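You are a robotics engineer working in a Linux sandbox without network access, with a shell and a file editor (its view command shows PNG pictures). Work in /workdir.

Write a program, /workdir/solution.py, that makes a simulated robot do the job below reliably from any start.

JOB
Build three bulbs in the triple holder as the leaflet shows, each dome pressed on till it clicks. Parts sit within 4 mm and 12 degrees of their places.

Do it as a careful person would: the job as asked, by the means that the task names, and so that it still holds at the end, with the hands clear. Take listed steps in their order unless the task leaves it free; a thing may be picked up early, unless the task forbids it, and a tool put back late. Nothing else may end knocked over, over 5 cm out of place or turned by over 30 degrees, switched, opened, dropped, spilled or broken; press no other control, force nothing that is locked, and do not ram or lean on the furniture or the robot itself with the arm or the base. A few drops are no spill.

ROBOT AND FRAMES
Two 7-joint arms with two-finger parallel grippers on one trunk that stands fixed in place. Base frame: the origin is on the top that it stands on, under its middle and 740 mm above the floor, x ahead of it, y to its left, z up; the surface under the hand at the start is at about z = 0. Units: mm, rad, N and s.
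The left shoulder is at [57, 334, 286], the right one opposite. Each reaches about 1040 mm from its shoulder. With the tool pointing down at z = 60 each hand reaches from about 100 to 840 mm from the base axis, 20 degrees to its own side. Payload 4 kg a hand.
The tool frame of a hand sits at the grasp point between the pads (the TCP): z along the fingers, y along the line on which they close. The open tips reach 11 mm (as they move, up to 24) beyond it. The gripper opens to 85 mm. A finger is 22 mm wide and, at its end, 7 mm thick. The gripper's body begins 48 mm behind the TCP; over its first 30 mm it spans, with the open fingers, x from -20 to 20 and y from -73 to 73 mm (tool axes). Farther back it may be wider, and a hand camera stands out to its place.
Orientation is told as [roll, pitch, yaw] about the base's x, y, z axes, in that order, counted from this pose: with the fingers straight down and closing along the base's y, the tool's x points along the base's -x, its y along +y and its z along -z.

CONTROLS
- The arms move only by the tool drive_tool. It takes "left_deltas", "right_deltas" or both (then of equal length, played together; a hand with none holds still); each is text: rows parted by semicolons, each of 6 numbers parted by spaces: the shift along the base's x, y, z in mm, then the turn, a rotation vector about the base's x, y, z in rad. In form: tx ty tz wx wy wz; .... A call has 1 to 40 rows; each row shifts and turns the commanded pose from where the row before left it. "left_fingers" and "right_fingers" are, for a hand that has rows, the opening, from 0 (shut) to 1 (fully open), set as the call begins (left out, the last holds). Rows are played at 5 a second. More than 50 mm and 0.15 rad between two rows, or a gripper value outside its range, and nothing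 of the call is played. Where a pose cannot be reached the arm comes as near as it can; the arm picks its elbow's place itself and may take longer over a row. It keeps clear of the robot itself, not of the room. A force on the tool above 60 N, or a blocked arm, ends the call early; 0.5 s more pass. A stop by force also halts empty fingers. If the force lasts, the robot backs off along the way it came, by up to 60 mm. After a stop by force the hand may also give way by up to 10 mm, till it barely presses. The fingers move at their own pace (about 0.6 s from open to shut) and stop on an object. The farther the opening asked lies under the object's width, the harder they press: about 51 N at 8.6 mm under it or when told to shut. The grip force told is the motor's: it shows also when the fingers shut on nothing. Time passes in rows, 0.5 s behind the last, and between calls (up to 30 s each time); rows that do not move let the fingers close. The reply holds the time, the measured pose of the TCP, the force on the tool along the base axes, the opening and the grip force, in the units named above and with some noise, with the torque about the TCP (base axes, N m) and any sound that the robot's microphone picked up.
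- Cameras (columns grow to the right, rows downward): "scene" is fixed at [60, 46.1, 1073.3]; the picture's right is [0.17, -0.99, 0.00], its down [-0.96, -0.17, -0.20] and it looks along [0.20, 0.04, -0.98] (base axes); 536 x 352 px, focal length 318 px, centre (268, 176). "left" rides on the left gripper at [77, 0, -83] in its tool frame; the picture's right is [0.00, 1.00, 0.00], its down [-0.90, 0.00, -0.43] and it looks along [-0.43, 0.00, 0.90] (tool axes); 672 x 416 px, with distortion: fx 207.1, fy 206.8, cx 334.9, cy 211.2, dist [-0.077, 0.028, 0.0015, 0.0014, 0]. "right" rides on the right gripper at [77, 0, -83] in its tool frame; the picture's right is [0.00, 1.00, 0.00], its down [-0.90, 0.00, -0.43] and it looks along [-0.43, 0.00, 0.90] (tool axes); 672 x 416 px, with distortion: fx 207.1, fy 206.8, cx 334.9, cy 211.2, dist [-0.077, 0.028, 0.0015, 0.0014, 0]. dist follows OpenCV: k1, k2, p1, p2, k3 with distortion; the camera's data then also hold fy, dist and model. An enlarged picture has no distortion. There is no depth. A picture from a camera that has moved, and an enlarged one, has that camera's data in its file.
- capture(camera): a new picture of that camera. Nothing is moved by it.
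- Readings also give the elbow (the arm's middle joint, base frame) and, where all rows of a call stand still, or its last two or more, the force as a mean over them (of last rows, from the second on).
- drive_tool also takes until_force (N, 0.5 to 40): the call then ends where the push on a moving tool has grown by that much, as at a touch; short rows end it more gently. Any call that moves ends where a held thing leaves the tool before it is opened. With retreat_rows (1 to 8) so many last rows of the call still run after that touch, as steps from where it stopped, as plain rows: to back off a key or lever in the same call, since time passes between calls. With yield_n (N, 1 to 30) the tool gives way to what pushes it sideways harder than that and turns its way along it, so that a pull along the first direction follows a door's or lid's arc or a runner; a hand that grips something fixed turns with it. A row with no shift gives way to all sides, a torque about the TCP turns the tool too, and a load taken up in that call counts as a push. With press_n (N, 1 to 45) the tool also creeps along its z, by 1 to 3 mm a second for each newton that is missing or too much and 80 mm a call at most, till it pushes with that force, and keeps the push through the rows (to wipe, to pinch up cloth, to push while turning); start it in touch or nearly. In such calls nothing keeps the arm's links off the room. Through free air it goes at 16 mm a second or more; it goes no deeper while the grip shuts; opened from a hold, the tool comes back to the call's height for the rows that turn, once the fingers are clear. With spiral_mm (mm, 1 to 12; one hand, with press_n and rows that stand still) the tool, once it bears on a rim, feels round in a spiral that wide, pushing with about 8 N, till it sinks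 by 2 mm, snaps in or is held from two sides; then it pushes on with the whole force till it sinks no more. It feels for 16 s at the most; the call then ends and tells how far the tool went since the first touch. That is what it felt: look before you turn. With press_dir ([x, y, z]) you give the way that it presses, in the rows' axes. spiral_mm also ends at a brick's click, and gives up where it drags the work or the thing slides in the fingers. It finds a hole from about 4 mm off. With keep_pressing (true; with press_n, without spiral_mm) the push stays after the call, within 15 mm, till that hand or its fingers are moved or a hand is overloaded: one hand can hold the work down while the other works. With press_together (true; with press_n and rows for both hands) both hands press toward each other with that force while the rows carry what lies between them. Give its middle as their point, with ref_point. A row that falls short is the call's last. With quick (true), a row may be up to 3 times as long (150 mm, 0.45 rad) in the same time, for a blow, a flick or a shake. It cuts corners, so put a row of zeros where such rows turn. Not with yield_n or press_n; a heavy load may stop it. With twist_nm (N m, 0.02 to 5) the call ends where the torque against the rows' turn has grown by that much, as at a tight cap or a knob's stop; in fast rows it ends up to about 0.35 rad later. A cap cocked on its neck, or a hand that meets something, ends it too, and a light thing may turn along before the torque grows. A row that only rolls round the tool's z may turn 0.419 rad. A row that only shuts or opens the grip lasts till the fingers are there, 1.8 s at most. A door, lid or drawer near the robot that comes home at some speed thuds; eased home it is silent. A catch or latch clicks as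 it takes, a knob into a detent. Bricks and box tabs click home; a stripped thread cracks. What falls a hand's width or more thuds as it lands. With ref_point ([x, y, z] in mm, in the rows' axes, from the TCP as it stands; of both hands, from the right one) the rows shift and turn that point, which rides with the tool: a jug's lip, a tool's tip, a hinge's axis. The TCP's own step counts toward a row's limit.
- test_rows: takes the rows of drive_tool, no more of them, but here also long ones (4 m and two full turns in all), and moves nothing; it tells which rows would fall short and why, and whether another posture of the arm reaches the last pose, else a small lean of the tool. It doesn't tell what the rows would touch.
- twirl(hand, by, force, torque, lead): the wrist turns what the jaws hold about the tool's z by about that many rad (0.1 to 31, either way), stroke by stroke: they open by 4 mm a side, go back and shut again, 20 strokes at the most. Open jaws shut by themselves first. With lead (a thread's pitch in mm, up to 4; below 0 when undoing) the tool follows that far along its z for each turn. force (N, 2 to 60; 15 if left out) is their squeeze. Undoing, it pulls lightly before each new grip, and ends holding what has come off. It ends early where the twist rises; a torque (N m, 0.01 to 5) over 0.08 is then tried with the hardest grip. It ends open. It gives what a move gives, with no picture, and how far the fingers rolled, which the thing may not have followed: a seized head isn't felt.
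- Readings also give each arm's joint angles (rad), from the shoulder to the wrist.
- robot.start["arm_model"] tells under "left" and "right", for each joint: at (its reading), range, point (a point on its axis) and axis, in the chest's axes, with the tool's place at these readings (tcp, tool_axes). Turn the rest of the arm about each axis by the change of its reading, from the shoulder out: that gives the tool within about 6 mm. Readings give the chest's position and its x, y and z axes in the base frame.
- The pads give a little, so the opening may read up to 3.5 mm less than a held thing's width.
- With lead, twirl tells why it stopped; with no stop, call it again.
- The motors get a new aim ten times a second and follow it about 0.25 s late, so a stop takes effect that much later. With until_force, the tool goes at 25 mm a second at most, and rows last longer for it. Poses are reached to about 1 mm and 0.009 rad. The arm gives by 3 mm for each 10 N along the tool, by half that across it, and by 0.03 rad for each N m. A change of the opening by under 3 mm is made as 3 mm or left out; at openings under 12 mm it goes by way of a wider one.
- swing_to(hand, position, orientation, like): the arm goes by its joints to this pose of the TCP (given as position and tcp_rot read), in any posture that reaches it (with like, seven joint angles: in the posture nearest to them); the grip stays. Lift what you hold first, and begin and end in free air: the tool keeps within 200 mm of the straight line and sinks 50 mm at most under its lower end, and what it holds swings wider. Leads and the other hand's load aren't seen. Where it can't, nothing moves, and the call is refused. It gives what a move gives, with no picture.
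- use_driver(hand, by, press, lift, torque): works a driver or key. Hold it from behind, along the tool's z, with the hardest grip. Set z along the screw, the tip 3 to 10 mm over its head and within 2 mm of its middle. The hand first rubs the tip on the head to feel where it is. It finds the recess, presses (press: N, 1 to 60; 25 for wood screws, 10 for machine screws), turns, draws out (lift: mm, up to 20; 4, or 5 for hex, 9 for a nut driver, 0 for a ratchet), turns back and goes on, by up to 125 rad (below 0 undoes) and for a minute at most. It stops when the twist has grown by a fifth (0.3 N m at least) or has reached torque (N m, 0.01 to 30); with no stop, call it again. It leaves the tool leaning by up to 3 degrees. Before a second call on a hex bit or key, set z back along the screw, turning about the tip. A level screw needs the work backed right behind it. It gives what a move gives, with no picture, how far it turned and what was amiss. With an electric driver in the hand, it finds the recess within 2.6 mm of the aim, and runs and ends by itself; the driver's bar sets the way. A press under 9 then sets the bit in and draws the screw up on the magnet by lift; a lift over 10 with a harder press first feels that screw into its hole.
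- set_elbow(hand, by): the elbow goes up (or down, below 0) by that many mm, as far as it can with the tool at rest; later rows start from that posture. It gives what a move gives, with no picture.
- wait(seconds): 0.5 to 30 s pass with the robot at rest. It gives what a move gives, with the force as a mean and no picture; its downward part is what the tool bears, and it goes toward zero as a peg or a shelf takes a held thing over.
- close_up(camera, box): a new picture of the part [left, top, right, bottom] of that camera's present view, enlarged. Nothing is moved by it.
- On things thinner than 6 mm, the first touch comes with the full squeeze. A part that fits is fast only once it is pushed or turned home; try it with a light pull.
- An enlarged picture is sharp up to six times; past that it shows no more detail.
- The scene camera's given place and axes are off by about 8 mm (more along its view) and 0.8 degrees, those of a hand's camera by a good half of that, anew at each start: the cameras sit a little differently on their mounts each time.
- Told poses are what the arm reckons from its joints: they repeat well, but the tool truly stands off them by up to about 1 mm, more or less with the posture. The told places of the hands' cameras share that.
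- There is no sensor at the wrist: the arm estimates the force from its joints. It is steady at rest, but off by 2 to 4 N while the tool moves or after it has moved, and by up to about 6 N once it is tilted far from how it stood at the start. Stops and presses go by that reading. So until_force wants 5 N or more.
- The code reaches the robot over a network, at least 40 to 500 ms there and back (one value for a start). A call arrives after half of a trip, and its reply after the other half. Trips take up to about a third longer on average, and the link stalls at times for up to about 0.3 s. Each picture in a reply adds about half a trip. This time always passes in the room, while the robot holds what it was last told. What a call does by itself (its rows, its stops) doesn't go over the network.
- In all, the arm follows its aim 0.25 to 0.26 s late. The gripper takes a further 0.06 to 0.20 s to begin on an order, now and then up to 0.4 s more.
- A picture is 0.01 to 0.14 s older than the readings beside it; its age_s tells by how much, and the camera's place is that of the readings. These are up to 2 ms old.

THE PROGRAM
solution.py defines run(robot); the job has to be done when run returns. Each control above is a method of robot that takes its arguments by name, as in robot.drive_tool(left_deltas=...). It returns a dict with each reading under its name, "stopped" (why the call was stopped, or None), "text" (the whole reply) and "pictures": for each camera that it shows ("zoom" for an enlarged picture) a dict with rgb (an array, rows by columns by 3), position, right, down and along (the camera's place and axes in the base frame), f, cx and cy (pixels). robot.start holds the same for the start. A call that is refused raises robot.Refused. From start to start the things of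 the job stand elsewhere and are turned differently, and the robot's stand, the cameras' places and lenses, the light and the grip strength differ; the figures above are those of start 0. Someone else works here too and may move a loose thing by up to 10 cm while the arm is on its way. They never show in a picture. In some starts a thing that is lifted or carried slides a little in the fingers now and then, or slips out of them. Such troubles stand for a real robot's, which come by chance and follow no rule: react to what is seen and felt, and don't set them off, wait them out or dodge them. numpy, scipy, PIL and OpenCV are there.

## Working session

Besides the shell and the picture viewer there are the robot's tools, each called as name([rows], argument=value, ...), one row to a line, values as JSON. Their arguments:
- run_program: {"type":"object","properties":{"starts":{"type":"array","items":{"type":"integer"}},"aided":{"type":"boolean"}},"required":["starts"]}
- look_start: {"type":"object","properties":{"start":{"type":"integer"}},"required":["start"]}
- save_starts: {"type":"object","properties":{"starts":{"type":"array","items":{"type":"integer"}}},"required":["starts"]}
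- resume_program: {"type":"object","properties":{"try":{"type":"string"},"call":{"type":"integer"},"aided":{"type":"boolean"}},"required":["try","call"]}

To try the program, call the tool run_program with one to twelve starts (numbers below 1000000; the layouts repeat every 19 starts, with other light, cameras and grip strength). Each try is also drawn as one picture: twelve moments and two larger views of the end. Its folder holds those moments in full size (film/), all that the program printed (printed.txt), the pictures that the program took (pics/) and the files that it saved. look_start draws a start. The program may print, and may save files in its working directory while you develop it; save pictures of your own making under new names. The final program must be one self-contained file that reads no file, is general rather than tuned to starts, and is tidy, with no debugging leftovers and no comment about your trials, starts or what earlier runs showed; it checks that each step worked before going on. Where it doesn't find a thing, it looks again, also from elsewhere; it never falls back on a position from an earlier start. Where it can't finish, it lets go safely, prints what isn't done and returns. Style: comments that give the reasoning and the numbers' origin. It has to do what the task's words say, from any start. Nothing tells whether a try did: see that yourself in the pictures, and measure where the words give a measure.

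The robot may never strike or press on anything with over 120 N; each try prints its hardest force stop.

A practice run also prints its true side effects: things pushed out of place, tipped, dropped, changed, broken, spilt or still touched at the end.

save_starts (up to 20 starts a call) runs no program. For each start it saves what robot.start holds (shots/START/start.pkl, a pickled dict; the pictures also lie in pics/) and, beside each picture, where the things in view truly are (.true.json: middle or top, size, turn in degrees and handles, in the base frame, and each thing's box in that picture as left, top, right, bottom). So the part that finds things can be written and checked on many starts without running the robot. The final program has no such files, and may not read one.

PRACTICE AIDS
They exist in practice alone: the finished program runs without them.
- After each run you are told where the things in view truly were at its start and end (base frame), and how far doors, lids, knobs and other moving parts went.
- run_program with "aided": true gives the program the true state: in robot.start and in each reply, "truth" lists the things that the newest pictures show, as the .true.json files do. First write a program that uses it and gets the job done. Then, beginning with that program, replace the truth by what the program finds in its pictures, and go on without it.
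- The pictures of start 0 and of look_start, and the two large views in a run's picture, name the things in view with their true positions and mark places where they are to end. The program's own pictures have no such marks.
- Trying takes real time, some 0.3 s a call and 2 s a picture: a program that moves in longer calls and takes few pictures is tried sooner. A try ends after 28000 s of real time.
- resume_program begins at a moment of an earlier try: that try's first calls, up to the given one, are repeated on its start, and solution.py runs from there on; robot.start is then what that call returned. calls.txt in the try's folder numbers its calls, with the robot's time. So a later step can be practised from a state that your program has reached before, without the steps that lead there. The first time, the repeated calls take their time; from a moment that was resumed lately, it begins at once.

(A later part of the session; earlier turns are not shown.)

```bash
cd /workdir && cat src/f_job.py
```

```text
# ---------------------------------------------------------------------------------------------
# The job
# ---------------------------------------------------------------------------------------------

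# Places to look down on: the first set covers the bench, the second sees behind what hid
# something from the first.
STATIONS = (((430, -480), (200, -560), (430, -180), (190, -130), (190, 130), (430, 130), (330, 430)),
            ((560, -350), (320, -600), (320, -330), (100, -200), (320, -20), (100, 200), (320, 280),
             (560, 300), (200, 520)))
FAR, CLOSE = 420.0, 215.0  # camera heights; at the lower the fingers still clear a housing
SPARE = 13.0               # how much wider than a part the fingers open to take it
ASIDE = 55.0               # with a held part this far beside its seat, the camera sees both
MOST_LEAN = 72 * DEG       # beyond this the wrist would touch the top
TRIES = 14                 # troubles to put up with for each kind of part

# A way to take a part: `held` is the part as it will then sit in the tool frame.
Pick = namedtuple("Pick", "arm heading width held")


def heading_of(pose):
    """The bearing of the camera's side of the hand."""
    return bearing(np.cross([0, 0, 1], pose[:3, 1]))


class Job:
    def __init__(self, robot):
        self.room = Room()
        self.link = Link(robot, self.room)
        self.arms = self.link.arms
        self.filled = [0, 0, 0]  # how many parts each socket has
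        self.views = [View(arm.lens, arm) for arm in self.arms]
        self.due = None          # the socket that a part is on its way to, till it is seen there
        self.searches = 0
        self.chance = np.random.default_rng(0)

    def open_sockets(self, kind):
        return [socket for socket, count in enumerate(self.filled) if count == KINDS.index(kind)]

    def wanted(self, kind):
        return sum(count <= KINDS.index(kind) for count in self.filled)

    def socket_pose(self, socket, arm=None):
        return (arm or self.room).holder @ shift(x=(socket - 1) * PITCH)

    def nearest_arms(self, point):
        return sorted(self.arms, key=lambda arm: (not arm.serves(point), apart(point, arm.shoulder)))

    def ready_arms(self):
        return sorted(self.arms, key=lambda arm: arm.parked)

    # -- looking --

    def face(self, point, height, arms=None, without=None, penalty=lambda pose: 0):
        """Bring a camera over a point, `height` over the top, and tell whose it is."""
        arms = arms or self.nearest_arms(point)
        options = [(cost + penalty(pose) + 0.5 * rank + 0.3 * arm.parked, arm, pose) for rank, arm in enumerate(arms)
                   for cost, pose in arm.view_poses(point, height - point[2])]
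        free = (option for option in sorted(options, key=lambda option: option[0])
                if option[1].sees(option[2], point, without))
        for _, arm, pose in itertools.islice(free, 12):
            self.link.other(arm).park()
            if arm.go(pose):
                return arm
        raise Trouble("no camera can be brought over the place")

    def look_around(self, stations, height):
        views = []
        for x, y in stations:
            try:
                arm = self.face(np.array([x, y, 0.0]), height, [self.arms[y <= 0]])
            except Trouble:
                continue
            views.append(arm.capture())
            self.room.add_floor(views[-1])
        return views

    def get_ready(self):
        """Raise both hands over the leaflet, bring them in from the walls and square the arms up."""
        for view in self.views:
            self.room.add_floor(view)
        for arm in sorted(self.arms, key=lambda arm: arm.outward * arm.pose[1, 3]):
            for point in (np.r_[arm.pose[:2, 3], HOME_HEIGHT], arm.rest_pose()[:3, 3]):
                way = point - arm.pose[:3, 3]
                steps = np.linspace(0, 1, int(np.linalg.norm(way) / 35) + 2)
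                arm.drive([shift(*way * step) for step in steps])
        for arm in self.arms:
            arm.swing(arm.rest_pose())

    def survey(self):
        """Find the leaflet and the boards, calibrate the cameras, and then find the parts."""
        for stations in STATIONS:
            self.views += self.look_around(stations, FAR)
            if self.room.find_leaflet() and self.room.find_boards(self.views):
                break
        else:
            raise Trouble("the leaflet or the holder was not found")
        for arm in self.arms:
            self.calibrate(arm)
        self.room.green[:] = False
        for view in self.views:
            self.room.add_floor(view)
        self.room.find_leaflet()
        self.room.find_boards(self.views)
        self.room.holder = self.arms[0].holder
        self.room.note_parts(self.views)
        if any(len(self.room.parts_of(kind)) < 3 for kind in KINDS):
            self.search(*KINDS)

    def calibrate(self, arm):
        """Fit the camera's errors and the holder's pose together, to pictures from several sides."""
        holder = self.room.holder
        board, sockets = holder_edges()
        views = []
        for along, height in ((PITCH, CLOSE), (0, 330), (-PITCH, CLOSE), (0, CLOSE)) * 2:
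            self.face(apply(holder, [along, 0, HOLDER[2]]), height, [arm], 1 + round(along / PITCH),
                      lambda pose: sum(np.cos(heading_of(pose) - heading_of(view.tool)) for view in views) / 2)
            views.append(arm.close_up(apply(holder, board.points)))
            if len(views) < 4:
                continue
            # The camera is off by some 5 mm and half a degree.
            x, share = fit(views, [board] + sum(sockets, []),
                           lambda x: (shift(x[6], x[7]) @ holder @ turn(z=x[8]), x[:6]), np.zeros(9),
                           [5, 5, 5, 0.008, 0.008, 0.008, 8, 8, 0.05], (12, 8, 5, 3, 2, 1, 0.7))
            if share > 0.5:
                arm.fix, arm.holder = x[:6], shift(x[6], x[7]) @ holder @ turn(z=x[8])
                return
        raise Trouble("the holder's outline does not show clearly")

    def search(self, *kinds):
        """Look over the bench again, from other places and lower each time."""
        self.searches += 1
        for station in STATIONS[self.searches % 2]:
            self.room.note_parts(self.look_around([station], max(FAR - 60 * self.searches, CLOSE)))
            if all(len(self.room.parts_of(kind)) >= self.wanted(kind) for kind in kinds):
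                return

    def inspect(self, part):
        """Look at a part closely from above; the part as it is found there."""
        arm = self.face(part.middle, CLOSE, without=part)
        view = arm.close_up(part.middle + ring(52, 0))
        self.room.parts.remove(part)
        self.room.note_parts([view, arm.capture()])
        near = [other for other in self.room.parts_of(part.kind) if apart(other.middle, part.middle) < 30]
        if not near:
            raise Trouble(f"a {part.kind.name} is not where it was")
        found = min(near, key=lambda other: apart(other.middle, part.middle))
        found.tries = part.tries
        if found.kind is HOUSING and found.upright:
            pose = turn_to_pocket(view, found.pose)
            if pose is not None:
                found.pose, found.oriented = pose, True
        return found

    # -- planning --

    def next_pair(self, kind):
        """A part and its socket, paired so that one hand can do both wherever that is possible."""
        def cost(part, socket):
            seat = apply(self.socket_pose(socket), [0, 0, 70])
            direct = any(arm.serves(part.middle) and arm.serves(seat) for arm in self.arms)
            return (not direct) + (apart(part.middle, seat) / 1000) ** 2

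        sockets = self.open_sockets(kind)
        if len(self.room.parts_of(kind)) < len(sockets):
            self.search(kind)
        parts = self.room.parts_of(kind)[:len(sockets)]
        if not parts:
            # It may have fallen into a bulb.
            self.due = int(self.chance.choice(sockets))
            raise Trouble(f"no {kind.name} was found")
        pairs = min((list(zip(parts, order)) for order in itertools.permutations(sockets)),
                    key=lambda pairs: sum(cost(*pair) for pair in pairs))
        return min(pairs, key=lambda pair: (pair[0].tries // 2, cost(*pair)))

    def picks(self, part, leans):
        """The ways to take a part, the best first."""
        options = []
        for heading, lean in itertools.product(part.headings(), leans):
            pose, width = part.grasp(heading, lean)
            held = Part(part.kind, np.linalg.inv(pose) @ part.pose)
            held.lean = lean
            for arm in self.arms:
                if arm.room_at(pose, width + SPARE, without=part) > NEAR:
                    # Room counts for the fingers' sides: their tips are near the top anyway.
                    room = arm.clearance([shift(z=12) @ pose], width + SPARE, without=part)
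                    cost = (0.1 * arm.twist(pose) ** 2 + apart(pose[:3, 3], arm.shoulder) / 500
                            + max(abs(arm.joints(pose)[0]) - 1.6, 0)
                            - min(room, 15) / 10 + lean ** 2 + held.level() ** 2 + 0.7 * part.askew(heading))
                    # What went wrong twice is not tried in just the same way again.
                    cost += 0.4 * max(part.tries - 2, 0) * self.chance.random()
                    options.append((cost, Pick(arm, heading, width, held)))
        return [pick for _, pick in sorted(options, key=lambda option: option[0])]

    def seatings(self, arm, held, socket):
        """The ways to put a held part into a socket, the best first: the tool's pose with the part
        in its seat, and a pose beside that from which the camera sees both."""
        kind, options = held.kind, []
        rim = self.room.socket_solids()[socket].top
        for yaw in np.arange(0, 360, 180 if kind.keyed else 30) * DEG:
            seat = self.socket_pose(socket, arm) @ shift(z=kind.seat) @ turn(z=yaw) @ np.linalg.inv(held.pose)
            if arm.room_at(seat, kind.width + SPARE, without=socket) < NEAR:
                continue
            for rise in (14, 42, 70):
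                above = shift(z=rim + rise - kind.seat) @ seat
                beside = above @ shift(x=-ASIDE)
                if arm.can_reach(beside) and arm.clearance(
                        arm.leg(beside, above, 3), kind.width, held.points) > WIDE:
                    options.append((0.1 * arm.twist(seat) ** 2 + rise / 60, seat, above, beside))
                    break
        return [option[1:] for option in sorted(options, key=lambda option: option[0])]

    def spots(self):
        """Bare places on the top to set a part down on, the roomiest and most central first."""
        options = []
        for x, y in itertools.product(range(120, 640, 30), range(-420, 440, 30)):
            point = np.array([x, y, 0.0])
            room = self.room.room_around(point)
            if room > 42 and self.room.is_bare(point, 30):
                served = sum(arm.serves(point) for arm in self.arms)
                options.append((apart(point, (350, 0)) / 300 - min(room, 90) / 40 - 2 * served, point))
        spots = []
        for _, point in sorted(options, key=lambda option: option[0]):
            if all(apart(point, other) > 60 for other in spots):
                spots.append(point)
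        return spots[:12]

    def landings(self, arm, held, width, spots, upright):
        """The tool's poses that set a held part down on one of the spots: so that it ends upright,
        or else lying."""
        kind = held.kind
        square = abs(held.pose[1, 2]) < 0.1  # its axis lies across the line on which the pads close
        if upright:
            # A part that falls upright from a tilt can as well fall from a little higher.
            ways = [(held.level() + side * tilt * DEG, drop) for tilt in kind.rights for drop in (0, 18, 40)
                    for side in (1, -1) if square and (tilt or (drop, side) == (0, 1))]
        else:
            # A housing that stood on its head is tipped far enough to fall on its side.
            tipped = kind is HOUSING and abs(wrap(held.level() - held.lean)) > 170 * DEG
            ways = [(held.lean + side * 55 * DEG, 0) for side in (1, -1) if tipped] + [(held.lean, 0)]
        for lean, drop in ways:
            if abs(wrap(lean)) > MOST_LEAN:
                continue
            tool = tool_pose([0, 0, 0], 0, lean)
            landed = Part(kind, tool @ held.pose)
            centred = shift(*-landed.middle[:2], drop - landed.points[:, 2].min()) @ tool
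            for spot in spots:
                poses = [shift(*spot) @ turn(z=yaw) @ centred for yaw in np.arange(0, 360, 30) * DEG]
                free = (pose for pose in sorted(poses, key=arm.twist)
                        if arm.room_at(pose, width + SPARE, held.points) > NEAR)
                yield from itertools.islice(free, 3)

    def deliveries(self, part, sockets):
        """The picks that take a standing part straight to one of the sockets, with that socket."""
        picks = [pick for pick in self.picks(part, [0.0]) if pick.width < part.kind.width + 1]
        for socket, pick in itertools.product(sockets, picks):
            if self.seatings(pick.arm, pick.held, socket):
                yield pick, socket

    def removals(self, part, upright):
        """The picks that take a part to a free spot, and leave it upright there or lying."""
        spots = self.spots()
        for pick in self.picks(part, np.arange(-60, 70, 7.5) * DEG):
            if any(True for _ in self.landings(pick.arm, pick.held, pick.width, spots, upright)):
                yield pick, None

    def plans(self, part, socket):
        """What to do with a part, the best first. One that can't go straight to a socket is stood
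        on a free spot; one that can't be stood up from where it lies is first laid down elsewhere."""
        if part.upright and part.oriented:
            sockets = sorted(self.open_sockets(part.kind), key=lambda other: other != socket)
            yield from itertools.islice(self.deliveries(part, sockets), 12)
        yield from itertools.islice(self.removals(part, upright=True), 30)
        if not part.upright:
            yield from itertools.islice(self.removals(part, upright=False), 12)

    # -- handling --

    def fetch(self, part, socket):
        """Take a part by the first plan that the robot can play; tell the arm and the socket."""
        for pick, target in self.plans(part, socket):
            arm = pick.arm
            self.link.other(arm).park()
            grasp, _ = part.grasp(pick.heading, pick.held.lean)
            hover = grasp @ shift(z=-HOVER)
            if abs(arm.gap - pick.width - SPARE) > 2:
                arm.set_gap(pick.width + SPARE)
            if arm.go(hover, then=[(hover, grasp, False)]):
                self.take(part, pick)
                return arm, target
        raise Trouble(f"no way to take a {part.kind.name}")

    def take(self, part, pick):
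        """With the hand just over a part: look once more, go down, shut and lift."""
        arm, kind = pick.arm, part.kind
        view = arm.close_up(part.points)
        pose, share = refine(view, kind, part.pose, view.fingers)
        if not part.upright or share < 0.4 or apart(pose[:3, 3], part.pose[:3, 3]) > 4:
            # The look from above was the better one; where it keeps finding the part, it is believed.
            pose = part.pose
            if part.tries < 4 and not is_there(view, part):
                raise Trouble(f"a {kind.name} has moved")
        heading = pick.heading + turn_between(part.pose, pose)[2]
        part.pose = pose
        grasp, _ = part.grasp(heading, pick.held.lean)
        if arm.feel(grasp, 12, step=5):
            raise Trouble(f"the fingers met something beside a {kind.name}")
        if np.linalg.norm(arm.pose[:3, 3] - grasp[:3, 3]) > 1.5:
            arm.move(grasp, within=1.2)
        arm.set_gap(kind.grip)
        # The pads give by up to 3.5 mm.
        if not kind.width - 4.5 < arm.gap < pick.width + 2:
            arm.set_gap(pick.width + SPARE)
            raise Trouble(f"the fingers did not get a {kind.name}")
        self.room.parts.remove(part)
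        arm.held, arm.held.tries, arm.held.gap = pick.held, part.tries, arm.gap
        # The pads have pushed it to their middle, wherever the hand stood along their line.
        aside = apply(np.linalg.inv(grasp), arm.pose[:3, 3])[1]
        arm.held.pose = shift(y=aside) @ np.linalg.inv(arm.pose) @ part.pose
        arm.move(shift(z=25) @ arm.pose, step=10)

    def set_down(self, arm):
        """Put the held part on a free spot, if possible on one from where it can go on."""
        held, spots = arm.held, self.spots()

        def landed(pose, upright):
            part = Part(held.kind, pose @ held.pose)
            if upright and not part.upright:
                part.pose = shift(*part.middle[:2])
            part.tries, part.trust = held.tries, 0.5
            return part

        def leads_on(part):
            return any(self.deliveries(part, self.open_sockets(part.kind)) if part.upright
                       else self.removals(part, upright=True))

        for choosy, upright in ((True, True), (True, False), (False, True), (False, False)):
            for pose in itertools.islice(self.landings(arm, held, arm.gap, spots, upright), 18):
                part, hover = landed(pose, upright), shift(z=12) @ pose
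                if choosy and not leads_on(part):
                    continue
                if arm.go(hover, then=[(hover, pose, False)]):
                    arm.feel(shift(z=-4) @ pose, 6, step=1.5)
                    arm.let_go(arm.gap + SPARE)
                    self.room.parts.insert(0, part)
                    arm.back_off(HOVER)
                    return
        raise Trouble(f"no place to set a {held.kind.name} down")

    def shed(self, arm):
        """Lay down a part that has slipped, on the spot if there is room, unless it has fallen already."""
        kind = arm.held.kind
        arm.drive([arm.pose] * 4)
        if arm.gap < kind.grip + 1.5:
            arm.held = None
            return
        here, gap = arm.pose, min(arm.gap + SPARE, FULL_GAP)
        height = apply(here, hand_points(arm.gap))[:, 2].min() - 2
        below = np.r_[apply(here, [0, 0, tip_reach(arm.gap)])[:2], 0]
        for spot in [below] + sorted(self.spots(), key=lambda spot: apart(spot, below)):
            low = shift(*spot - below - [0, 0, height]) @ here
            # No part can hang more than 75 mm under the fingertips.
            hover = shift(z=min(height, 75) if spot is below else 75) @ low
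            if self.room.room_around(spot) > 30 and arm.room_at(low, gap) > NEAR and arm.go(hover):
                arm.feel(low, 6)
                arm.let_go(gap)
                self.room.parts.insert(0, Part(kind, shift(*spot)))
                return
        raise Trouble(f"no place to lay a {kind.name} down")

    def find_seat(self, view, arm, socket, hidden):
        """Where a socket's axis is: by the socket itself, or by the rim of the housing in it."""
        pose = self.socket_pose(socket, arm)
        if self.filled[socket]:
            edges, base = [HOUSING.edge], shift(z=HOUSING.home)
        else:
            edges, base = holder_edges()[1][1], shift()
        x, share = fit([view], edges, lambda x: (shift(*x) @ pose @ base, None), [0, 0], [2, 2],
                       (3, 1.5, 0.8), lambda _: hidden)
        if share < 0.4:
            raise Trouble("the seat does not show")
        return shift(*x) @ pose

    def insert(self, arm, socket):
        """Carry the held part to a socket, measure both, lower it into its seat and let go."""
        held, kind = arm.held, arm.held.kind
        for seat, above, beside in self.seatings(arm, held, socket):
            legs = arm.route_to(beside, then=[(beside, above, False), (above, seat, False)])
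            if legs is not None:
                break
        else:
            raise Trouble("no way to the socket")
        self.due = socket
        self.link.sounds.clear()
        arm.follow(legs)
        rim = self.room.socket_solids()[socket].top
        around = apply(self.socket_pose(socket), ring(32, rim - 10))
        # What the picture leaves least sure is how far along the tool's x the part sits.
        for dither in (0, 0, 1, -1):
            yaw = bearing((seat @ held.pose)[:2, 0])
            view = arm.close_up(np.vstack([around, apply(arm.pose, held.points)]))
            pose, share = measure_held(view, held)
            if share < 0.3:
                raise Trouble(f"the {kind.name} does not show in the hand")
            held.pose = pose
            axis = self.find_seat(view, arm, socket, view.robot | view.cover([apply(view.tool, held.points)], 3))
            seat = shift(*axis[:2, 3], kind.seat) @ turn(z=yaw) @ np.linalg.inv(held.pose) @ shift(x=dither)
            above = shift(z=above[2, 3] - seat[2, 3]) @ seat
            arm.move(above)
            if self.lower(arm, seat, rim):
                break
            arm.move(shift(z=above[2, 3] - arm.pose[2, 3]) @ arm.pose, step=10)
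            arm.move(beside)
        else:
            raise Trouble(f"the {kind.name} does not go in")
        # Between a housing's walls the fingers have room to open only a little.
        arm.let_go(kind.width + {DRIVER: 3.5, PLATE: 8}.get(kind, SPARE))
        self.room.built[socket] = kind.top
        arm.move(shift(z=HOVER) @ arm.pose, step=8)

    def lower(self, arm, seat, rim):
        """Lower the held part from over the rim; tell whether it came down as far as it should."""
        kind = arm.held.kind
        arm.sink(shift(z=rim + 2.5 - kind.seat) @ seat)
        if kind is DRIVER:
            # Even if it has slid up, the fingertips go no deeper than was planned.
            deepest = kind.seat + kind.pinch - kind.bite + tip_reach(arm.gap)
            seat = shift(z=max(deepest - seat[2, 3], 0)) @ seat
            return not arm.feel(seat, 10) or arm.pose[2, 3] < seat[2, 3] + 3
        # A socket's chamfer pushes a housing sideways, with 7 N for each mm that it is off.
        arm.feel(shift(z=-6) @ seat, 18 if kind is HOUSING else 7, step=2)
        return arm.pose[2, 3] < seat[2, 3] + {HOUSING: 4, PLATE: 1.7, DOME: 4}[kind]

    def come_down(self, arm, socket, poses, gap):
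        """Bring the empty hand gently down over a socket, toward the handiest of these poses."""
        arm.set_gap(gap)
        for pose in sorted(poses, key=lambda pose: abs(arm.coordinates(pose)[1] - arm.coordinates(arm.pose)[1])):
            hover = shift(z=HOVER) @ pose
            if arm.room_at(pose, gap, without=socket) > NEAR and arm.go(hover, then=[(hover, pose, False)]):
                arm.sink(shift(z=20) @ pose)
                arm.feel(pose, 7, step=2.5)
                return
        raise Trouble("no way to the socket")

    def touch(self, arm, socket, height, short=0.0):
        """Set the shut fingers lightly on what stands in a socket, about this high and `short` of
        its middle as seen from the arm's base; tell how high it is."""
        top = apply(self.socket_pose(socket, arm), [0, 0, height + tip_reach(0) - 4.5])
        top -= apply(turn(z=bearing(top - arm.shoulder)), [short, 0, 0])
        self.come_down(arm, socket, [tool_pose(top, heading_of(arm.pose) + step)
                                     for step in np.arange(12) * 30 * DEG], 0)
        return arm.pose[2, 3] - tip_reach(0)

    def settle(self, arm, socket, kind):
        """Help a part that may sit askew into its place; tell whether it then feels as high as it
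        should. Pinched from two sides in turn, a plate or a dome comes to the bulb's axis."""
        part = Part(kind, self.socket_pose(socket, arm) @ shift(z=kind.home + 3))
        for steps in (np.arange(0, 360, 30), np.array([90, -90])) if kind in (PLATE, DOME) else ():
            self.come_down(arm, socket, [part.grasp(heading_of(arm.pose) + step, 0)[0] for step in steps * DEG],
                           kind.width + SPARE)
            arm.set_gap(kind.grip)
            arm.set_gap(kind.width + SPARE)
            arm.back_off(HOVER)
        height = kind.home + kind.body[:, 2].max()
        # A housing is open in the middle, so it is touched on its lip.
        felt = self.touch(arm, socket, height, 23 if kind is HOUSING else 0)
        arm.back_off(HOVER)
        # With one edge on the housing's lip, a part stands at least 2 mm too high.
        return abs(felt - height) < 1.4

    def press(self, arm, socket):
        """Press a dome on its crown, harder each time, till it clicks."""
        def clicked():
            return any("snap" in sound for sound in self.link.sounds)

        # Under load the arm gives away from its base, by up to 5 mm, so it starts a little short.
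        self.touch(arm, socket, DOME.top, short=1.5)
        for force in (20, 30, 38, 45, 45):
            if not clicked():
                arm.drive([arm.pose] * 7, press_n=force)
        arm.back_off(25)
        if not clicked():
            raise Trouble("a dome did not click")

    def finish(self, socket):
        """See whether the part that was due in a socket has arrived, and count it."""
        kind, before = KINDS[self.filled[socket]], KINDS[self.filled[socket] - 1]
        top = apply(self.socket_pose(socket), [0, 0, HOUSING.top])
        arm = self.face(top, 255, self.ready_arms(), socket)
        view, axis = arm.close_up(top + ring(36, 0)), self.socket_pose(socket, arm)
        self.room.built[socket] = kind.top
        if is_home(view, kind, axis):
            arrived = True
        elif is_empty(view, axis):
            arrived, self.filled[socket], self.room.built[socket] = False, 0, 0.0
        elif kind in (PLATE, DOME) and is_home(view, before, axis):
            # If it were there at all, it would hide the part before it.
            arrived, self.room.built[socket] = False, before.top
        else:
            arrived = self.settle(arm, socket, kind)
        if arrived and kind is DOME:
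            self.press(arm, socket)
        self.due = None
        if not arrived:
            raise Trouble(f"a {kind.name} is not in its place")
        self.filled[socket] += 1

    # -- the whole --

    def free_hand(self, arm):
        """Lift a hand clear of whatever it was doing, and put down what it holds."""
        if arm.held and not arm.held.gap:
            self.shed(arm)
        if arm.pose[2, 3] < 150:
            arm.back_off(HOVER)
        arm.straighten()
        if arm.held:
            self.set_down(arm)

    def recover(self):
        """After a trouble: free the hands, and look at where the trouble was."""
        place = np.r_[self.ready_arms()[0].pose[:2, 3], 0]
        for arm in self.arms:
            self.free_hand(arm)
        self.room.note_parts([self.face(place, 300, self.ready_arms()).capture()])

    def deliver(self, kind):
        """Bring a part to its socket, or else to a spot from where it can be brought there."""
        part, socket = self.next_pair(kind)
        part.tries += 1
        if part.tries > TRIES:
            raise Trouble(f"a {kind.name} can't be brought to its socket")
        arm, socket = self.fetch(self.inspect(part), socket)
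        if socket is None:
            self.set_down(arm)
        else:
            self.insert(arm, socket)

    def build(self):
        """Fill the sockets step by step: no kind of part is begun before the last is in all three."""
        troubles, troubled = Counter(), False
        while min(self.filled) < len(KINDS):
            kind = KINDS[min(self.filled)]
            try:
                if troubled:
                    troubled = False
                    self.recover()
                if self.due is None:
                    self.deliver(kind)
                else:
                    self.finish(self.due)
            except Trouble as trouble:
                troubles[kind], troubled = troubles[kind] + 1, True
                if troubles[kind] > TRIES:
                    raise
                print(f"Trying again: {trouble}.")

    def clear_away(self):
        """Leave the hands empty, high up and off to the sides."""
        for arm in self.ready_arms():
            try:
                self.free_hand(arm)
                arm.park()
            except Trouble as trouble:
                print(f"The {arm.side} hand could not be cleared away: {trouble}.")
            if arm.held:
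                # With no free spot to be had, the part is set on whatever lies under it.
                arm.feel(shift(z=-apply(arm.pose, arm.load)[:, 2].min() - 4) @ arm.pose, 6)
                arm.let_go(arm.gap + SPARE)
                arm.back_off(HOVER)

    def remainder(self):
        return ", ".join(f"{self.wanted(kind)} of the {kind.name}s" for kind in KINDS if self.wanted(kind))


def run(robot):
    job = Job(robot)
    try:
        job.get_ready()
        job.survey()
        job.build()
        print("All three bulbs are built.")
    except Trouble as trouble:
        print(f"Stopped: {trouble}. Not fitted: {job.remainder()}.")
    try:
        job.clear_away()
    except Trouble as trouble:
        print(f"The hands are not clear: {trouble}.")
```

```bash
cd /workdir && cat src/c_parts.py src/c_fit.py
```

```text
# ---------------------------------------------------------------------------------------------
# The parts
# ---------------------------------------------------------------------------------------------

# Shapes as measured on the parts, each from the middle of its foot when upright. A housing's
# pins and its pocket's long side lie along its x, and so does a driver's long side.
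HOUSING_CAP = lathe((11, 0), (11, 20))
HOUSING_NECK = lathe((12.2, 20), (17, 36))
HOUSING_CUP = lathe((17, 36), (27.1, 57.5), (27.1, 64))
HOUSING_LIP = lathe((23.5, 64), (23.3, 70.3))
HOUSING_RIM = lathe((27.15, 58.8), (27.15, 64), (23.2, 70.3))
HOUSING_SHELL = np.vstack([ring(11.5, 20), HOUSING_RIM])
HOUSING_BODY = np.vstack([HOUSING_CAP, HOUSING_CUP, ring(22, 47), ring(23.3, 70.3)])
HOUSING_SIDES = [Edge(HOUSING_CAP, behind=[HOUSING_NECK, HOUSING_CUP]),
                 Edge(HOUSING_NECK, behind=[HOUSING_CAP, HOUSING_CUP]),
                 Edge(HOUSING_CUP, "white", behind=[HOUSING_NECK, HOUSING_LIP]),
                 Edge(HOUSING_LIP, "white", behind=[HOUSING_CUP])]
BORE = ring(18.5, 66)
POCKET = [Edge(block(8.75, 5.77, 39.5), within=BORE), Edge(block(12.3, 9.6, 44.6), within=BORE)]
DRIVER_BLOCK = block(7, 5.08, 25.3, 36.8)  # two yellow cheeks
DRIVER_CORE = block(7.3, 3, 28.2, 38)
DRIVER_WAIST = block(4.5, 5, 9, 26)
DRIVER_FOOT = block(6.3, 4.9, 0.8, 8)
PLATE_DISC = lathe((21, 0), (21, 2))
PLATE_FACE = ring(20.9, 2.6)  # the disc's upper edge is sharper than its lower one
PLATE_POST = lathe((6.1, 2.6), (6.1, 16), (5.3, 16.6))
PLATE_TIP = ring(4.45, 16.7)
DOME_SHELL = lathe((27, 0), *((27 * np.cos(a), 9.5 + 23 * np.sin(a)) for a in np.arange(0, 90, 9) * DEG))


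@dataclass(eq=False)
class Kind:
    name: str
    body: np.ndarray
    edge: Edge       # the outline by which it is found
    belly: float     # the height of that outline's middle
    rests: tuple     # the turns in which it can lie on the top, upright first
    rights: tuple    # tilts in degrees from which it falls back upright
    marks: list      # the outlines that show while it is held
    pinch: float     # the height at which the pads take it
    bite: float      # how far the fingertips go on below that
    width: float     # between the pads
    grip: float      # the opening to ask for
    keyed: bool      # whether its turn matters in the holder
    home: float      # the height of its foot in the finished bulb
    seat: float      # the same when it is let go
    top: float       # the height of the bulb with this part in


HOUSING = Kind("housing", HOUSING_BODY, Edge(HOUSING_SHELL, "white"), belly=58,
               rests=(turn(), turn(y=74 * DEG), turn(y=np.pi)), rights=(0,),
               marks=[Edge(HOUSING_RIM), Edge(BORE, within=ring(22, 70.3)),
                      Edge(HOUSING_CAP, behind=[HOUSING_SHELL])],
               pinch=61, bite=13.5, width=54, grip=0, keyed=True, home=24, seat=24, top=94.5)
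# A driver is held by its very end: fingers that go deep into a housing wedge in it. It is let
# go with its foot 6 mm inside the pocket.
DRIVER = Kind("driver", block(8, 5, 0, 13, 26, 38), Edge(DRIVER_BLOCK, "cheeks"), belly=32,
              rests=(turn(), turn(x=np.pi / 2), turn(y=np.pi / 2)), rights=(0,),
              marks=[Edge(DRIVER_CORE), Edge(DRIVER_BLOCK, "cheeks", behind=[DRIVER_CORE]),
                     Edge(DRIVER_FOOT, "red", behind=[DRIVER_WAIST, DRIVER_BLOCK])],
              pinch=33, bite=3.75, width=10, grip=0, keyed=True, home=50, seat=57, top=94.5)
PLATE = Kind("diode plate", np.vstack([PLATE_DISC, PLATE_POST]),
             Edge(PLATE_FACE, "white", behind=[lathe((5, 3), (5, 15))]), belly=2,
             rests=(turn(), turn(y=137 * DEG), turn(y=np.pi)), rights=(0, 30, 55),
             marks=[Edge(PLATE_FACE, behind=[PLATE_POST]), Edge(PLATE_POST), Edge(PLATE_TIP)],
             pinch=14, bite=9.75, width=12, grip=0, keyed=False, home=90, seat=90, top=106)
# A dome is thin: it gets about two thirds of the full grip.
DOME = Kind("dome", DOME_SHELL, Edge(DOME_SHELL, "white"), belly=11,
            rests=(turn(), turn(y=np.pi)), rights=(0, 30, 50), marks=[Edge(DOME_SHELL)],
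            pinch=10, bite=7, width=54, grip=48.5, keyed=False, home=88, seat=90, top=121)
KINDS = (HOUSING, DRIVER, PLATE, DOME)


class Part:
    """A loose part, where it was last seen."""

    def __init__(self, kind, pose, score=1.0):
        self.kind, self.pose = kind, pose
        self.score = score      # how well it matched the picture
        self.trust = 0.0        # the same, weighed by how good the view was
        self.oriented = kind is not HOUSING  # a housing's turn shows only from above
        self.tries = 0          # how often the hand has set out for it
        self.lean = 0.0         # of the hand that took it
        self.gap = None         # between the pads, for as long as they hold it firmly

    @property
    def middle(self):
        return apply(self.pose, [0, 0, self.kind.belly])

    @property
    def points(self):
        return apply(self.pose, self.kind.body)

    @property
    def upright(self):
        return self.pose[2, 2] > 0.97

    def solid(self):
        top = self.points[:, 2].max()
        if abs(self.pose[2, 2]) > 0.97:
            radius = np.hypot(self.kind.body[:, 0], self.kind.body[:, 1]).max()
            return Solid(*self.pose[:2, 3], 0, 0, 0, radius, top)
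        (x, y), (length, width), angle = cv2.minAreaRect(self.points[:, :2].astype(np.float32))
        return Solid(x, y, angle * DEG, length / 2, width / 2, 0, top)

    def gone_from(self, view):
        """Whether a picture shows the bare top where the part should be, or shows its place so
        well that it would be found there anew."""
        steepness = view.steepness(self.middle)
        if steepness > 0.95 and view.scale(self.middle) > 2 and view.shows(view.pixels(self.points)).all():
            return True
        uv = view.pixels(self.middle + np.vstack([ring(2, 0, 4), ring(6, 0, 6)]))
        return steepness > 0.5 and view.shows(uv).all() and sample(view.green, uv).min() > 0.7

    def headings(self):
        """The hand's headings to try; the first meets the part squarely."""
        along = self.pose[:2, 0] if abs(self.pose[2, 2]) > 0.97 else self.pose[:2, 2]
        steps = np.arange(0, 360, 15) * DEG
        if self.kind is HOUSING and abs(self.pose[2, 2]) < 0.97:
            # Taken more askew than this, its cone would squirt out of the fingers.
            steps = steps[np.abs(np.sin(steps)) < 0.6]
        return bearing(along) + steps

    def askew(self, heading):
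        """From 0 to 1, how far the pads would be from lying flat on the part's sides."""
        angle = heading - self.headings()[0]
        if self.kind is HOUSING and self.upright:
            # Its wall has twelve facets. Taken by their corners, it may roll by half a facet.
            return abs(np.cos(6 * angle)) * self.oriented
        return abs(np.sin(2 * angle)) if self.kind is DRIVER or not self.upright else 0

    def grasp(self, heading, lean):
        """The tool's pose for taking the part, and the part's width between the pads there."""
        kind, points = self.kind, self.points
        # An overturned plate has to be taken by its rim; a standing one by its post, over the disc.
        point = self.middle if kind is PLATE and not self.upright else apply(self.pose, [0, 0, kind.pinch])
        floor = points[:, 2].min() + (4 if kind is PLATE and self.upright else 1.5)
        # The more a finger leans, the nearer to its lower corner it has to take a low thing.
        corner = 11 * np.clip(lean / (45 * DEG), -1, 1)
        # A lying housing is round where the pads end, so they reach further down its sides.
        bite = 18 if kind is HOUSING and abs(self.pose[2, 2]) < 0.97 else kind.bite
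        point[2] = max(point[2] - bite, floor + (11 - abs(corner)) * abs(np.sin(lean)))
        x, y, z = apply(turn(z=-heading), points - point).T
        between = y[(np.abs(x) < 12) & (z > 0)]
        width = np.ptp(between)
        return (tool_pose(point, heading, lean) @ shift(corner, width / 2 - between.max(), -tip_reach(width)),
                width)

    def level(self):
        """For a part posed in the tool frame, the hand's lean that sets it upright."""
        return np.arctan2(self.pose[0, 2], -self.pose[2, 2])


def refine(view, kind, pose, hidden, reaches=(4, 2, 1)):
    """The pose of a part on the top, fitted in place and yaw, and the share of its outline found."""
    middle = shift(*apply(pose, [0, 0, kind.belly]))

    def place(x):
        return shift(x[0], x[1]) @ middle @ turn(z=x[2]) @ np.linalg.inv(middle) @ pose, None

    round_about = kind is not DRIVER and abs(pose[2, 2]) > 0.99
    edges = HOUSING_SIDES if kind is HOUSING and not round_about else [kind.edge]
    x, share = fit([view], edges, place, [0, 0, 0], [6, 6, 1e-6 if round_about else 0.3],
                   reaches, lambda _: hidden)
    return place(x)[0], share


def is_there(view, part):
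    """Whether a picture, from whatever side and in whatever shadow, has edges just where a part's are."""
    edges = HOUSING_SIDES if part.kind is HOUSING else [part.kind.edge]
    _, share = fit([view], [edge._replace(field=None) for edge in edges], lambda x: (shift(*x) @ part.pose, None),
                   [0, 0], [0.7, 0.7], (1.5, 1), lambda _: view.fingers)
    return share > 0.4


def turn_to_pocket(view, pose):
    """An upright housing's pose, turned as its pocket shows, or None where that is not clear."""
    offsets = np.linspace(-1.5, 1.5, 13) * view.scale(pose[:3, 3] + [0, 0, 42])
    shade = np.log(view.light + 5)

    def strength(yaw):
        def project(points):
            return view.pixels(apply(pose @ turn(z=yaw), points))

        total = 0.0
        for edge in POCKET:
            points, normals = trace(edge, project, 48)
            across = sample(shade, project(points)[:, None] + offsets[:, None] * normals[:, None])
            # A sharp step counts, a shadow's slow one does not: hence the second difference.
            bends = np.abs(across[:, 4:] - 2 * across[:, 2:-2] + across[:, :-4])
            total += np.minimum(bends[:, 2:-2].max(1), 0.15).sum()
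        return total

    yaws = np.arange(0, 180, 3) * DEG
    strengths = np.array([strength(yaw) for yaw in yaws])
    best = yaws[strengths.argmax()]
    if strengths.max() < 1.15 * strengths[np.abs(wrap(yaws - best, np.pi)) > 30 * DEG].max():
        return None
    x, _ = fit([view], POCKET, lambda x: (shift(x[0], x[1]) @ pose @ turn(z=x[2]), None),
               [0, 0, best], [0.5, 0.5, 0.05], (0.8, 0.6))
    return pose @ turn(z=x[2])


def measure_held(view, held):
    """A held part's pose in the tool frame, and the share of its outline found. Between the
    pads it can only slide, and tilt about the line on which they close."""
    pinch = shift(*apply(held.pose, [0, 0, held.kind.pinch]))

    def moved(x):
        return shift(*x[:3]) @ pinch @ turn(y=x[3]) @ np.linalg.inv(pinch) @ held.pose

    # A dome is thin, and the grip makes it oval.
    squeeze = np.diag([1, view.arm.gap / DOME.width if held.kind is DOME else 1, 1, 1])

    def best_fit(spread, tilts):
        return max((fit([view], held.kind.marks, lambda x: (view.tool @ squeeze @ moved(x), None),
                        [across, 0, 0, tilt], spread, (3, 2, 1, 0.6), lambda _: view.fingers)
                    for across, tilt in itertools.product((0, -4, 4, -8, 8), tilts)),
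                   key=lambda result: result[1] - 0.015 * np.abs(result[0] * [1, 1, 1, 30]).sum())

    # One picture tells depth and tilt poorly. They are better known from when the part was taken,
    # unless a change in them explains clearly more of the outline.
    x, share = best_fit([3, 1, 0.1, 0.002], [0])
    slid, slid_share = best_fit([3, 1, 3, 0.03], [0, -0.2, 0.2])
    return (moved(slid), slid_share) if slid_share > share + 0.08 else (moved(x), share)


def is_home(view, kind, axis):
    """Whether a picture from above shows a part in its place in the socket with this axis."""
    home = axis @ shift(z=kind.home)
    edges = kind.marks if kind is PLATE else [kind.edge]
    x, share = fit([view], edges, lambda x: (home @ shift(*x[:3]) @ turn(z=x[3]), None),
                   [0, 0, 0, 0], [1, 1, 2, 0.05], (2, 1, 0.6))
    if kind is PLATE and diodes(view, home) < 0.5:
        return False
    return share > 0.6 and np.hypot(x[0], x[1]) < 2.5 and abs(x[2]) < 2.5


def is_empty(view, axis):
    """Whether a picture from above shows no white rim over the socket with this axis."""
    return sample(view.white, view.pixels(apply(axis, ring(24, HOUSING.top - 4)))).mean() < 0.25


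def diodes(view, pose):
    """From 0 to 1, how clearly a plate's ring of yellow diodes shows."""
    uv = view.pixels(apply(pose, ring(15.5, 2, 48)))
    return ramp(np.percentile(sample(view.yellow + view.wood, uv), 80), 0.02, 0.2)


def inner_match(view, kind, pose):
    """From 0 to 1, how well what lies inside an outline suits that part lying that way."""
    def look(field, points):
        return sample(field, view.pixels(apply(pose, points)))

    if kind is DRIVER:
        # The red foot shows unless the yellow block is in front of it.
        foot = view.pixels(apply(pose, DRIVER_FOOT * [0.6, 0.6, 1]))
        open_ = depth_inside(view.pixels(apply(pose, DRIVER_BLOCK)), foot) < -1
        return 0.5 + 0.5 * ramp(sample(view.red, foot[open_]).mean(), 0.05, 0.4) if open_.mean() > 0.6 else 0.85
    bright = np.percentile(look(view.light, kind.edge.points * [0.8, 0.8, 1]), 80)
    if kind is PLATE:
        leds = diodes(view, pose)
        if pose[2, 2] < 0:
            return 0.85 * (1 - leds) * ramp(look(view.light, ring(8, 0)).min() / bright, 0.4, 0.7)
        return max(leds, ramp(look(view.light, lathe((5, 10), (5, 15))).min() / bright, 0.75, 0.5))
    if kind is DOME:
        # A dome is plain, unless the edge of a shadow runs across it.
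        plain = ramp(np.percentile(look(view.light, lathe((4, 16), (12, 16))), 10) / bright, 0.45, 0.7)
        return max(plain, 0.45) * (1.0 if pose[2, 2] > 0 else 0.85)
    if pose[2, 2] < 0:
        return 0.85 * ramp(np.percentile(look(view.white * view.light, ring(8, 0)), 30) / bright, 0.8, 0.5)
    if pose[2, 2] < 0.9:
        return 0.9
    return ramp(np.percentile(look(view.light, lathe((6, 68), (14, 68))), 20) / bright, 0.85, 0.65)


def identify(view, room, seed, kinds, hidden):
    """The part, of these kinds and however it lies, that best explains the picture at a pixel."""
    steps = np.arange(-3, 4)
    grid = np.stack(np.meshgrid(steps, steps), -1).reshape(-1, 2)
    # From afar a driver is a speck, and of the other parts only a lying housing looks different.
    coarse = view.scale(view.hit(seed, 20)) < 1.2
    if coarse and kinds == (DRIVER,):
        on_wood = room.ground(view.hit(seed, HOLDER[2]))
        return Part(DRIVER, shift(*view.hit(seed, DRIVER.belly) - [0, 0, DRIVER.belly]), 0.3 if on_wood else 0.6)
    best = None
    for kind in kinds:
        for rest in kind.rests[:2 if kind is HOUSING else 1] if coarse else kind.rests:
            round_about = kind is not DRIVER and abs(rest[2, 2]) > 0.99
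            belly = apply(rest, [0, 0, kind.belly])
            height = belly[2] - apply(rest, kind.body)[:, 2].min()
            height += room.ground(view.hit(seed, height + HOLDER[2]))

            def posed(uv, yaw):
                return shift(*view.hit(uv, height)) @ turn(z=yaw) @ shift(*-belly) @ rest

            shifts = grid * view.scale(view.hit(seed, height)) * (0.8 if kind is DRIVER else 2.0)
            guesses = []
            for yaw in [0.0] if round_about else np.arange(0, 360, 20) * DEG:
                scores = contrast(view, kind.edge, posed(seed, yaw), shifts, hidden)
                pose = posed(seed + shifts[scores.argmax()], yaw)
                guesses.append((scores.max() * (inner_match(view, kind, pose) if kind is DRIVER else 1), pose))
            score, pose = max(guesses, key=lambda guess: guess[0])
            if score < (0.12 if best is None else 0.4 * best.score):
                continue
            pose, _ = refine(view, kind, pose, hidden, (3, 1.5))
            score = contrast(view, kind.edge, pose, np.zeros((1, 2)), hidden)[0] * inner_match(view, kind, pose)
            if best is None or score > best.score:
                best = Part(kind, pose, score)
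    return best


def seeds(view, room, hidden):
    """Pixels that may be the middle of a part, with the kinds that it could be."""
    white = ((view.white > 0.5) & ~hidden).astype(np.uint8)
    # A post, a bore and the diodes are holes in the white.
    contours, _ = cv2.findContours(white, cv2.RETR_EXTERNAL, cv2.CHAIN_APPROX_SIMPLE)
    cv2.drawContours(white, contours, -1, 1, -1)
    radius = cv2.distanceTransform(white, cv2.DIST_L2, 5)
    taken = np.zeros_like(white)
    for _ in range(40):
        v, u = np.unravel_index(radius.argmax(), radius.shape)
        size = float(radius[v, u])
        if size < 2.5:
            break
        cv2.circle(radius, (int(u), int(v)), int(1.4 * size) + 1, 0, -1)
        if 8 < size / view.scale(view.hit((u, v), 20)) < 45:
            cv2.circle(taken, (int(u), int(v)), int(1.3 * size) + 1, 1, -1)
            yield np.array([u, v], float), (HOUSING, PLATE, DOME)
    # A faint yellow will do on the green, but not on wood; yellow within white is a plate's diodes.
    wooden = view.cover([solid_points(board) for board in room.boards], grow=3)
    yellow = (view.cheeks > np.where(wooden, 0.85, 0.25)) & ~hidden & (taken & white == 0)
    _, _, stats, middles = cv2.connectedComponentsWithStats(yellow.astype(np.uint8))
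    for area, middle in zip(stats[1:, cv2.CC_STAT_AREA], middles[1:]):
        if area > 3 and 30 < area / view.scale(view.hit(middle, 30)) ** 2 < 900:
            yield middle, (DRIVER,)


def scan(view, room):
    """All the loose parts that a picture shows."""
    hidden = view.robot | view.cover(room.fixture_pieces(), grow=2)
    found = []
    for seed, kinds in seeds(view, room, hidden):
        place = view.hit(seed, 20)
        if view.steepness(place) < 0.55 or room.inset(place) < 0:
            continue
        part = identify(view, room, seed, kinds, hidden)
        if part is None or part.score <= 0.3 or room.inset(part.middle) < 20:
            continue
        # A part that is half hidden is easily taken for another.
        if view.shows(view.pixels(apply(part.pose, part.kind.edge.points)), hidden).mean() > 0.7:
            part.trust = part.score * view.steepness(part.middle) ** 2 * np.sqrt(view.scale(part.middle))
            found.append(part)
    return found


# ---------------------------------------------------------------------------------------------
# Fitting outlines to pictures
# ---------------------------------------------------------------------------------------------

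# The outline of a convex set of points. Crossing it outward, the view's `field` falls (sign 1)
# or rises (-1); without a field any step in colour will do. It does not show behind the pieces
# in `behind`, nor outside the piece `within`.
Edge = namedtuple("Edge", "points field sign behind within", defaults=(None, 1, (), None))


def hull_of(uv):
    """Indices of the convex hull, in the order that puts its outside on the right."""
    return cv2.convexHull(uv.astype(np.float32), returnPoints=False)[:, 0]


def depth_inside(piece_uv, uv):
    """How many pixels each of `uv` lies inside the hull of `piece_uv`."""
    corners = piece_uv[hull_of(piece_uv)]
    sides = np.roll(corners, -1, 0) - corners
    inward = np.c_[-sides[:, 1], sides[:, 0]] / np.maximum(np.hypot(*sides.T), 1e-9)[:, None]
    return (uv @ inward.T - (corners * inward).sum(1)).min(1)


def trace(edge, project, count=64):
    """Points evenly spread over the part of an outline that the thing itself does not hide,
    with their outward normals in the picture."""
    uv = project(edge.points)
    loop = hull_of(uv)
    loop = np.r_[loop, loop[0]]
    sides = np.diff(uv[loop], axis=0)
    lengths = np.maximum(np.hypot(*sides.T), 1e-9)
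    ends = np.cumsum(lengths)
    along = (np.arange(count) + 0.5) / count * ends[-1]
    side = np.searchsorted(ends, along)
    rest = ((ends[side] - along) / lengths[side])[:, None]
    points = edge.points[loop[side]] * rest + edge.points[loop[side + 1]] * (1 - rest)
    normals = np.c_[sides[side, 1], -sides[side, 0]] / lengths[side, None]
    keep = np.ones(count, bool)
    for piece in edge.behind:
        keep &= depth_inside(project(piece), project(points)) < -1.5
    if edge.within is not None:
        keep &= depth_inside(project(edge.within), project(points)) > 2
    return points[keep], normals[keep]


def find_steps(view, edge, uv, normals, reach):
    """Search along the normals for the edge: how far out it lies, and whether it was found."""
    offsets = np.arange(-reach - 2, reach + 2.1, 0.5)
    places = uv[:, None] + offsets[:, None] * normals[:, None]

    def slope(field, blur):
        return 2 * gaussian_filter1d(sample(field, places), 2 * blur, axis=1, order=1, mode="nearest")

    # The step in colour tells just where an edge is; the field tells whether it is the right one.
    strength = np.sqrt(sum(slope(view.rgb[..., channel], 0.8) ** 2 for channel in range(3)))
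    if edge.field:
        strength *= ramp(-edge.sign * slope(getattr(view, edge.field), 1.5), 0.02, 0.15)
    best = strength[:, 4:-4].argmax(1) + 4
    before, peak, after = (strength[np.arange(len(uv)), best + step] for step in (-1, 0, 1))
    between = 0.25 * (before - after) / np.minimum(before - 2 * peak + after, -1e-6)
    return offsets[best] + between.clip(-0.5, 0.5), (peak > 2.5) & (peak >= before) & (peak >= after)


def fit(views, edges, place, start, spread, reaches, hidden=None):
    """Fit parameters so that the edges lie on those in the pictures.

    `place(x)` gives the thing's pose and the camera's fix (None to leave it); `spread` tells how
    far each parameter may be from its start. The search narrows through `reaches` (mm).
    Returns the parameters and the share of the outline in view that was found.
    """
    start, spread = np.array(start, float), np.array(spread, float)
    x, share = start.copy(), 0.0

    def projector(view, x):
        pose, fix = place(x)
        return lambda points: view.pixels(apply(pose, points), fix)

    for reach in reaches:
        marks, in_view = [], 0
        for view in views:
            project = projector(view, x)
            for edge in edges:
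                points, normals = trace(edge, project)
                shown = view.shows(project(points), hidden(view) if hidden else None)
                if shown.sum() < 3:
                    continue
                points, normals, uv = points[shown], normals[shown], project(points[shown])
                scale = view.scale(apply(place(x)[0], points.mean(0)))
                offsets, found = find_steps(view, edge, uv, normals, max(reach * scale, 1.5))
                marks.append((view, points[found], normals[found],
                              (uv + offsets[:, None] * normals)[found], scale))
                in_view += len(points)
        if sum(len(mark[1]) for mark in marks) < 8:
            return x, 0.0

        def misses(x):
            """In pixels."""
            return np.concatenate([((projector(view, x)(points) - found) * normals).sum(1)
                                   for view, points, normals, found, _ in marks])

        scales = np.concatenate([np.full(len(mark[1]), mark[4]) for mark in marks])
        # An edge is good to 0.4 pixels and the shapes to 0.15 mm; neighbouring marks share
        # their error, so four count as one.
        noise = np.hypot(0.4, 0.15 * scales)
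        tolerance = np.maximum(2 * noise, reach * scales / 2)
        for _ in range(4):
            miss = misses(x)
            slopes = np.stack([(misses(x + step) - miss) / 1e-4 for step in np.eye(len(x)) * 1e-4], 1)
            weights = 1 / (1 + (miss / tolerance) ** 2) ** 2 / (4 * noise ** 2)
            x = x - np.linalg.solve((slopes.T * weights) @ slopes + np.diag(spread ** -2),
                                    (slopes.T * weights) @ miss + (x - start) / spread ** 2)
        share = (np.abs(misses(x)) < 3 * noise).sum() / in_view
    return x, share


def contrast(view, edge, pose, shifts, hidden):
    """For each shift in the picture, how well an outline parts its field from the rest."""
    def project(points):
        return view.pixels(apply(pose, points))

    points, normals = trace(edge, project, 40)
    uv = project(points) + shifts[:, None]
    step = normals * max(1.2, 1.1 * view.scale(pose[:3, 3]))
    field, shown = getattr(view, edge.field), view.shows(uv, hidden)
    # An outline that is mostly hidden proves little.
    return (((sample(field, uv - step) - sample(field, uv + step)) * shown).sum(1)
            / np.maximum(shown.sum(1), 28))
```

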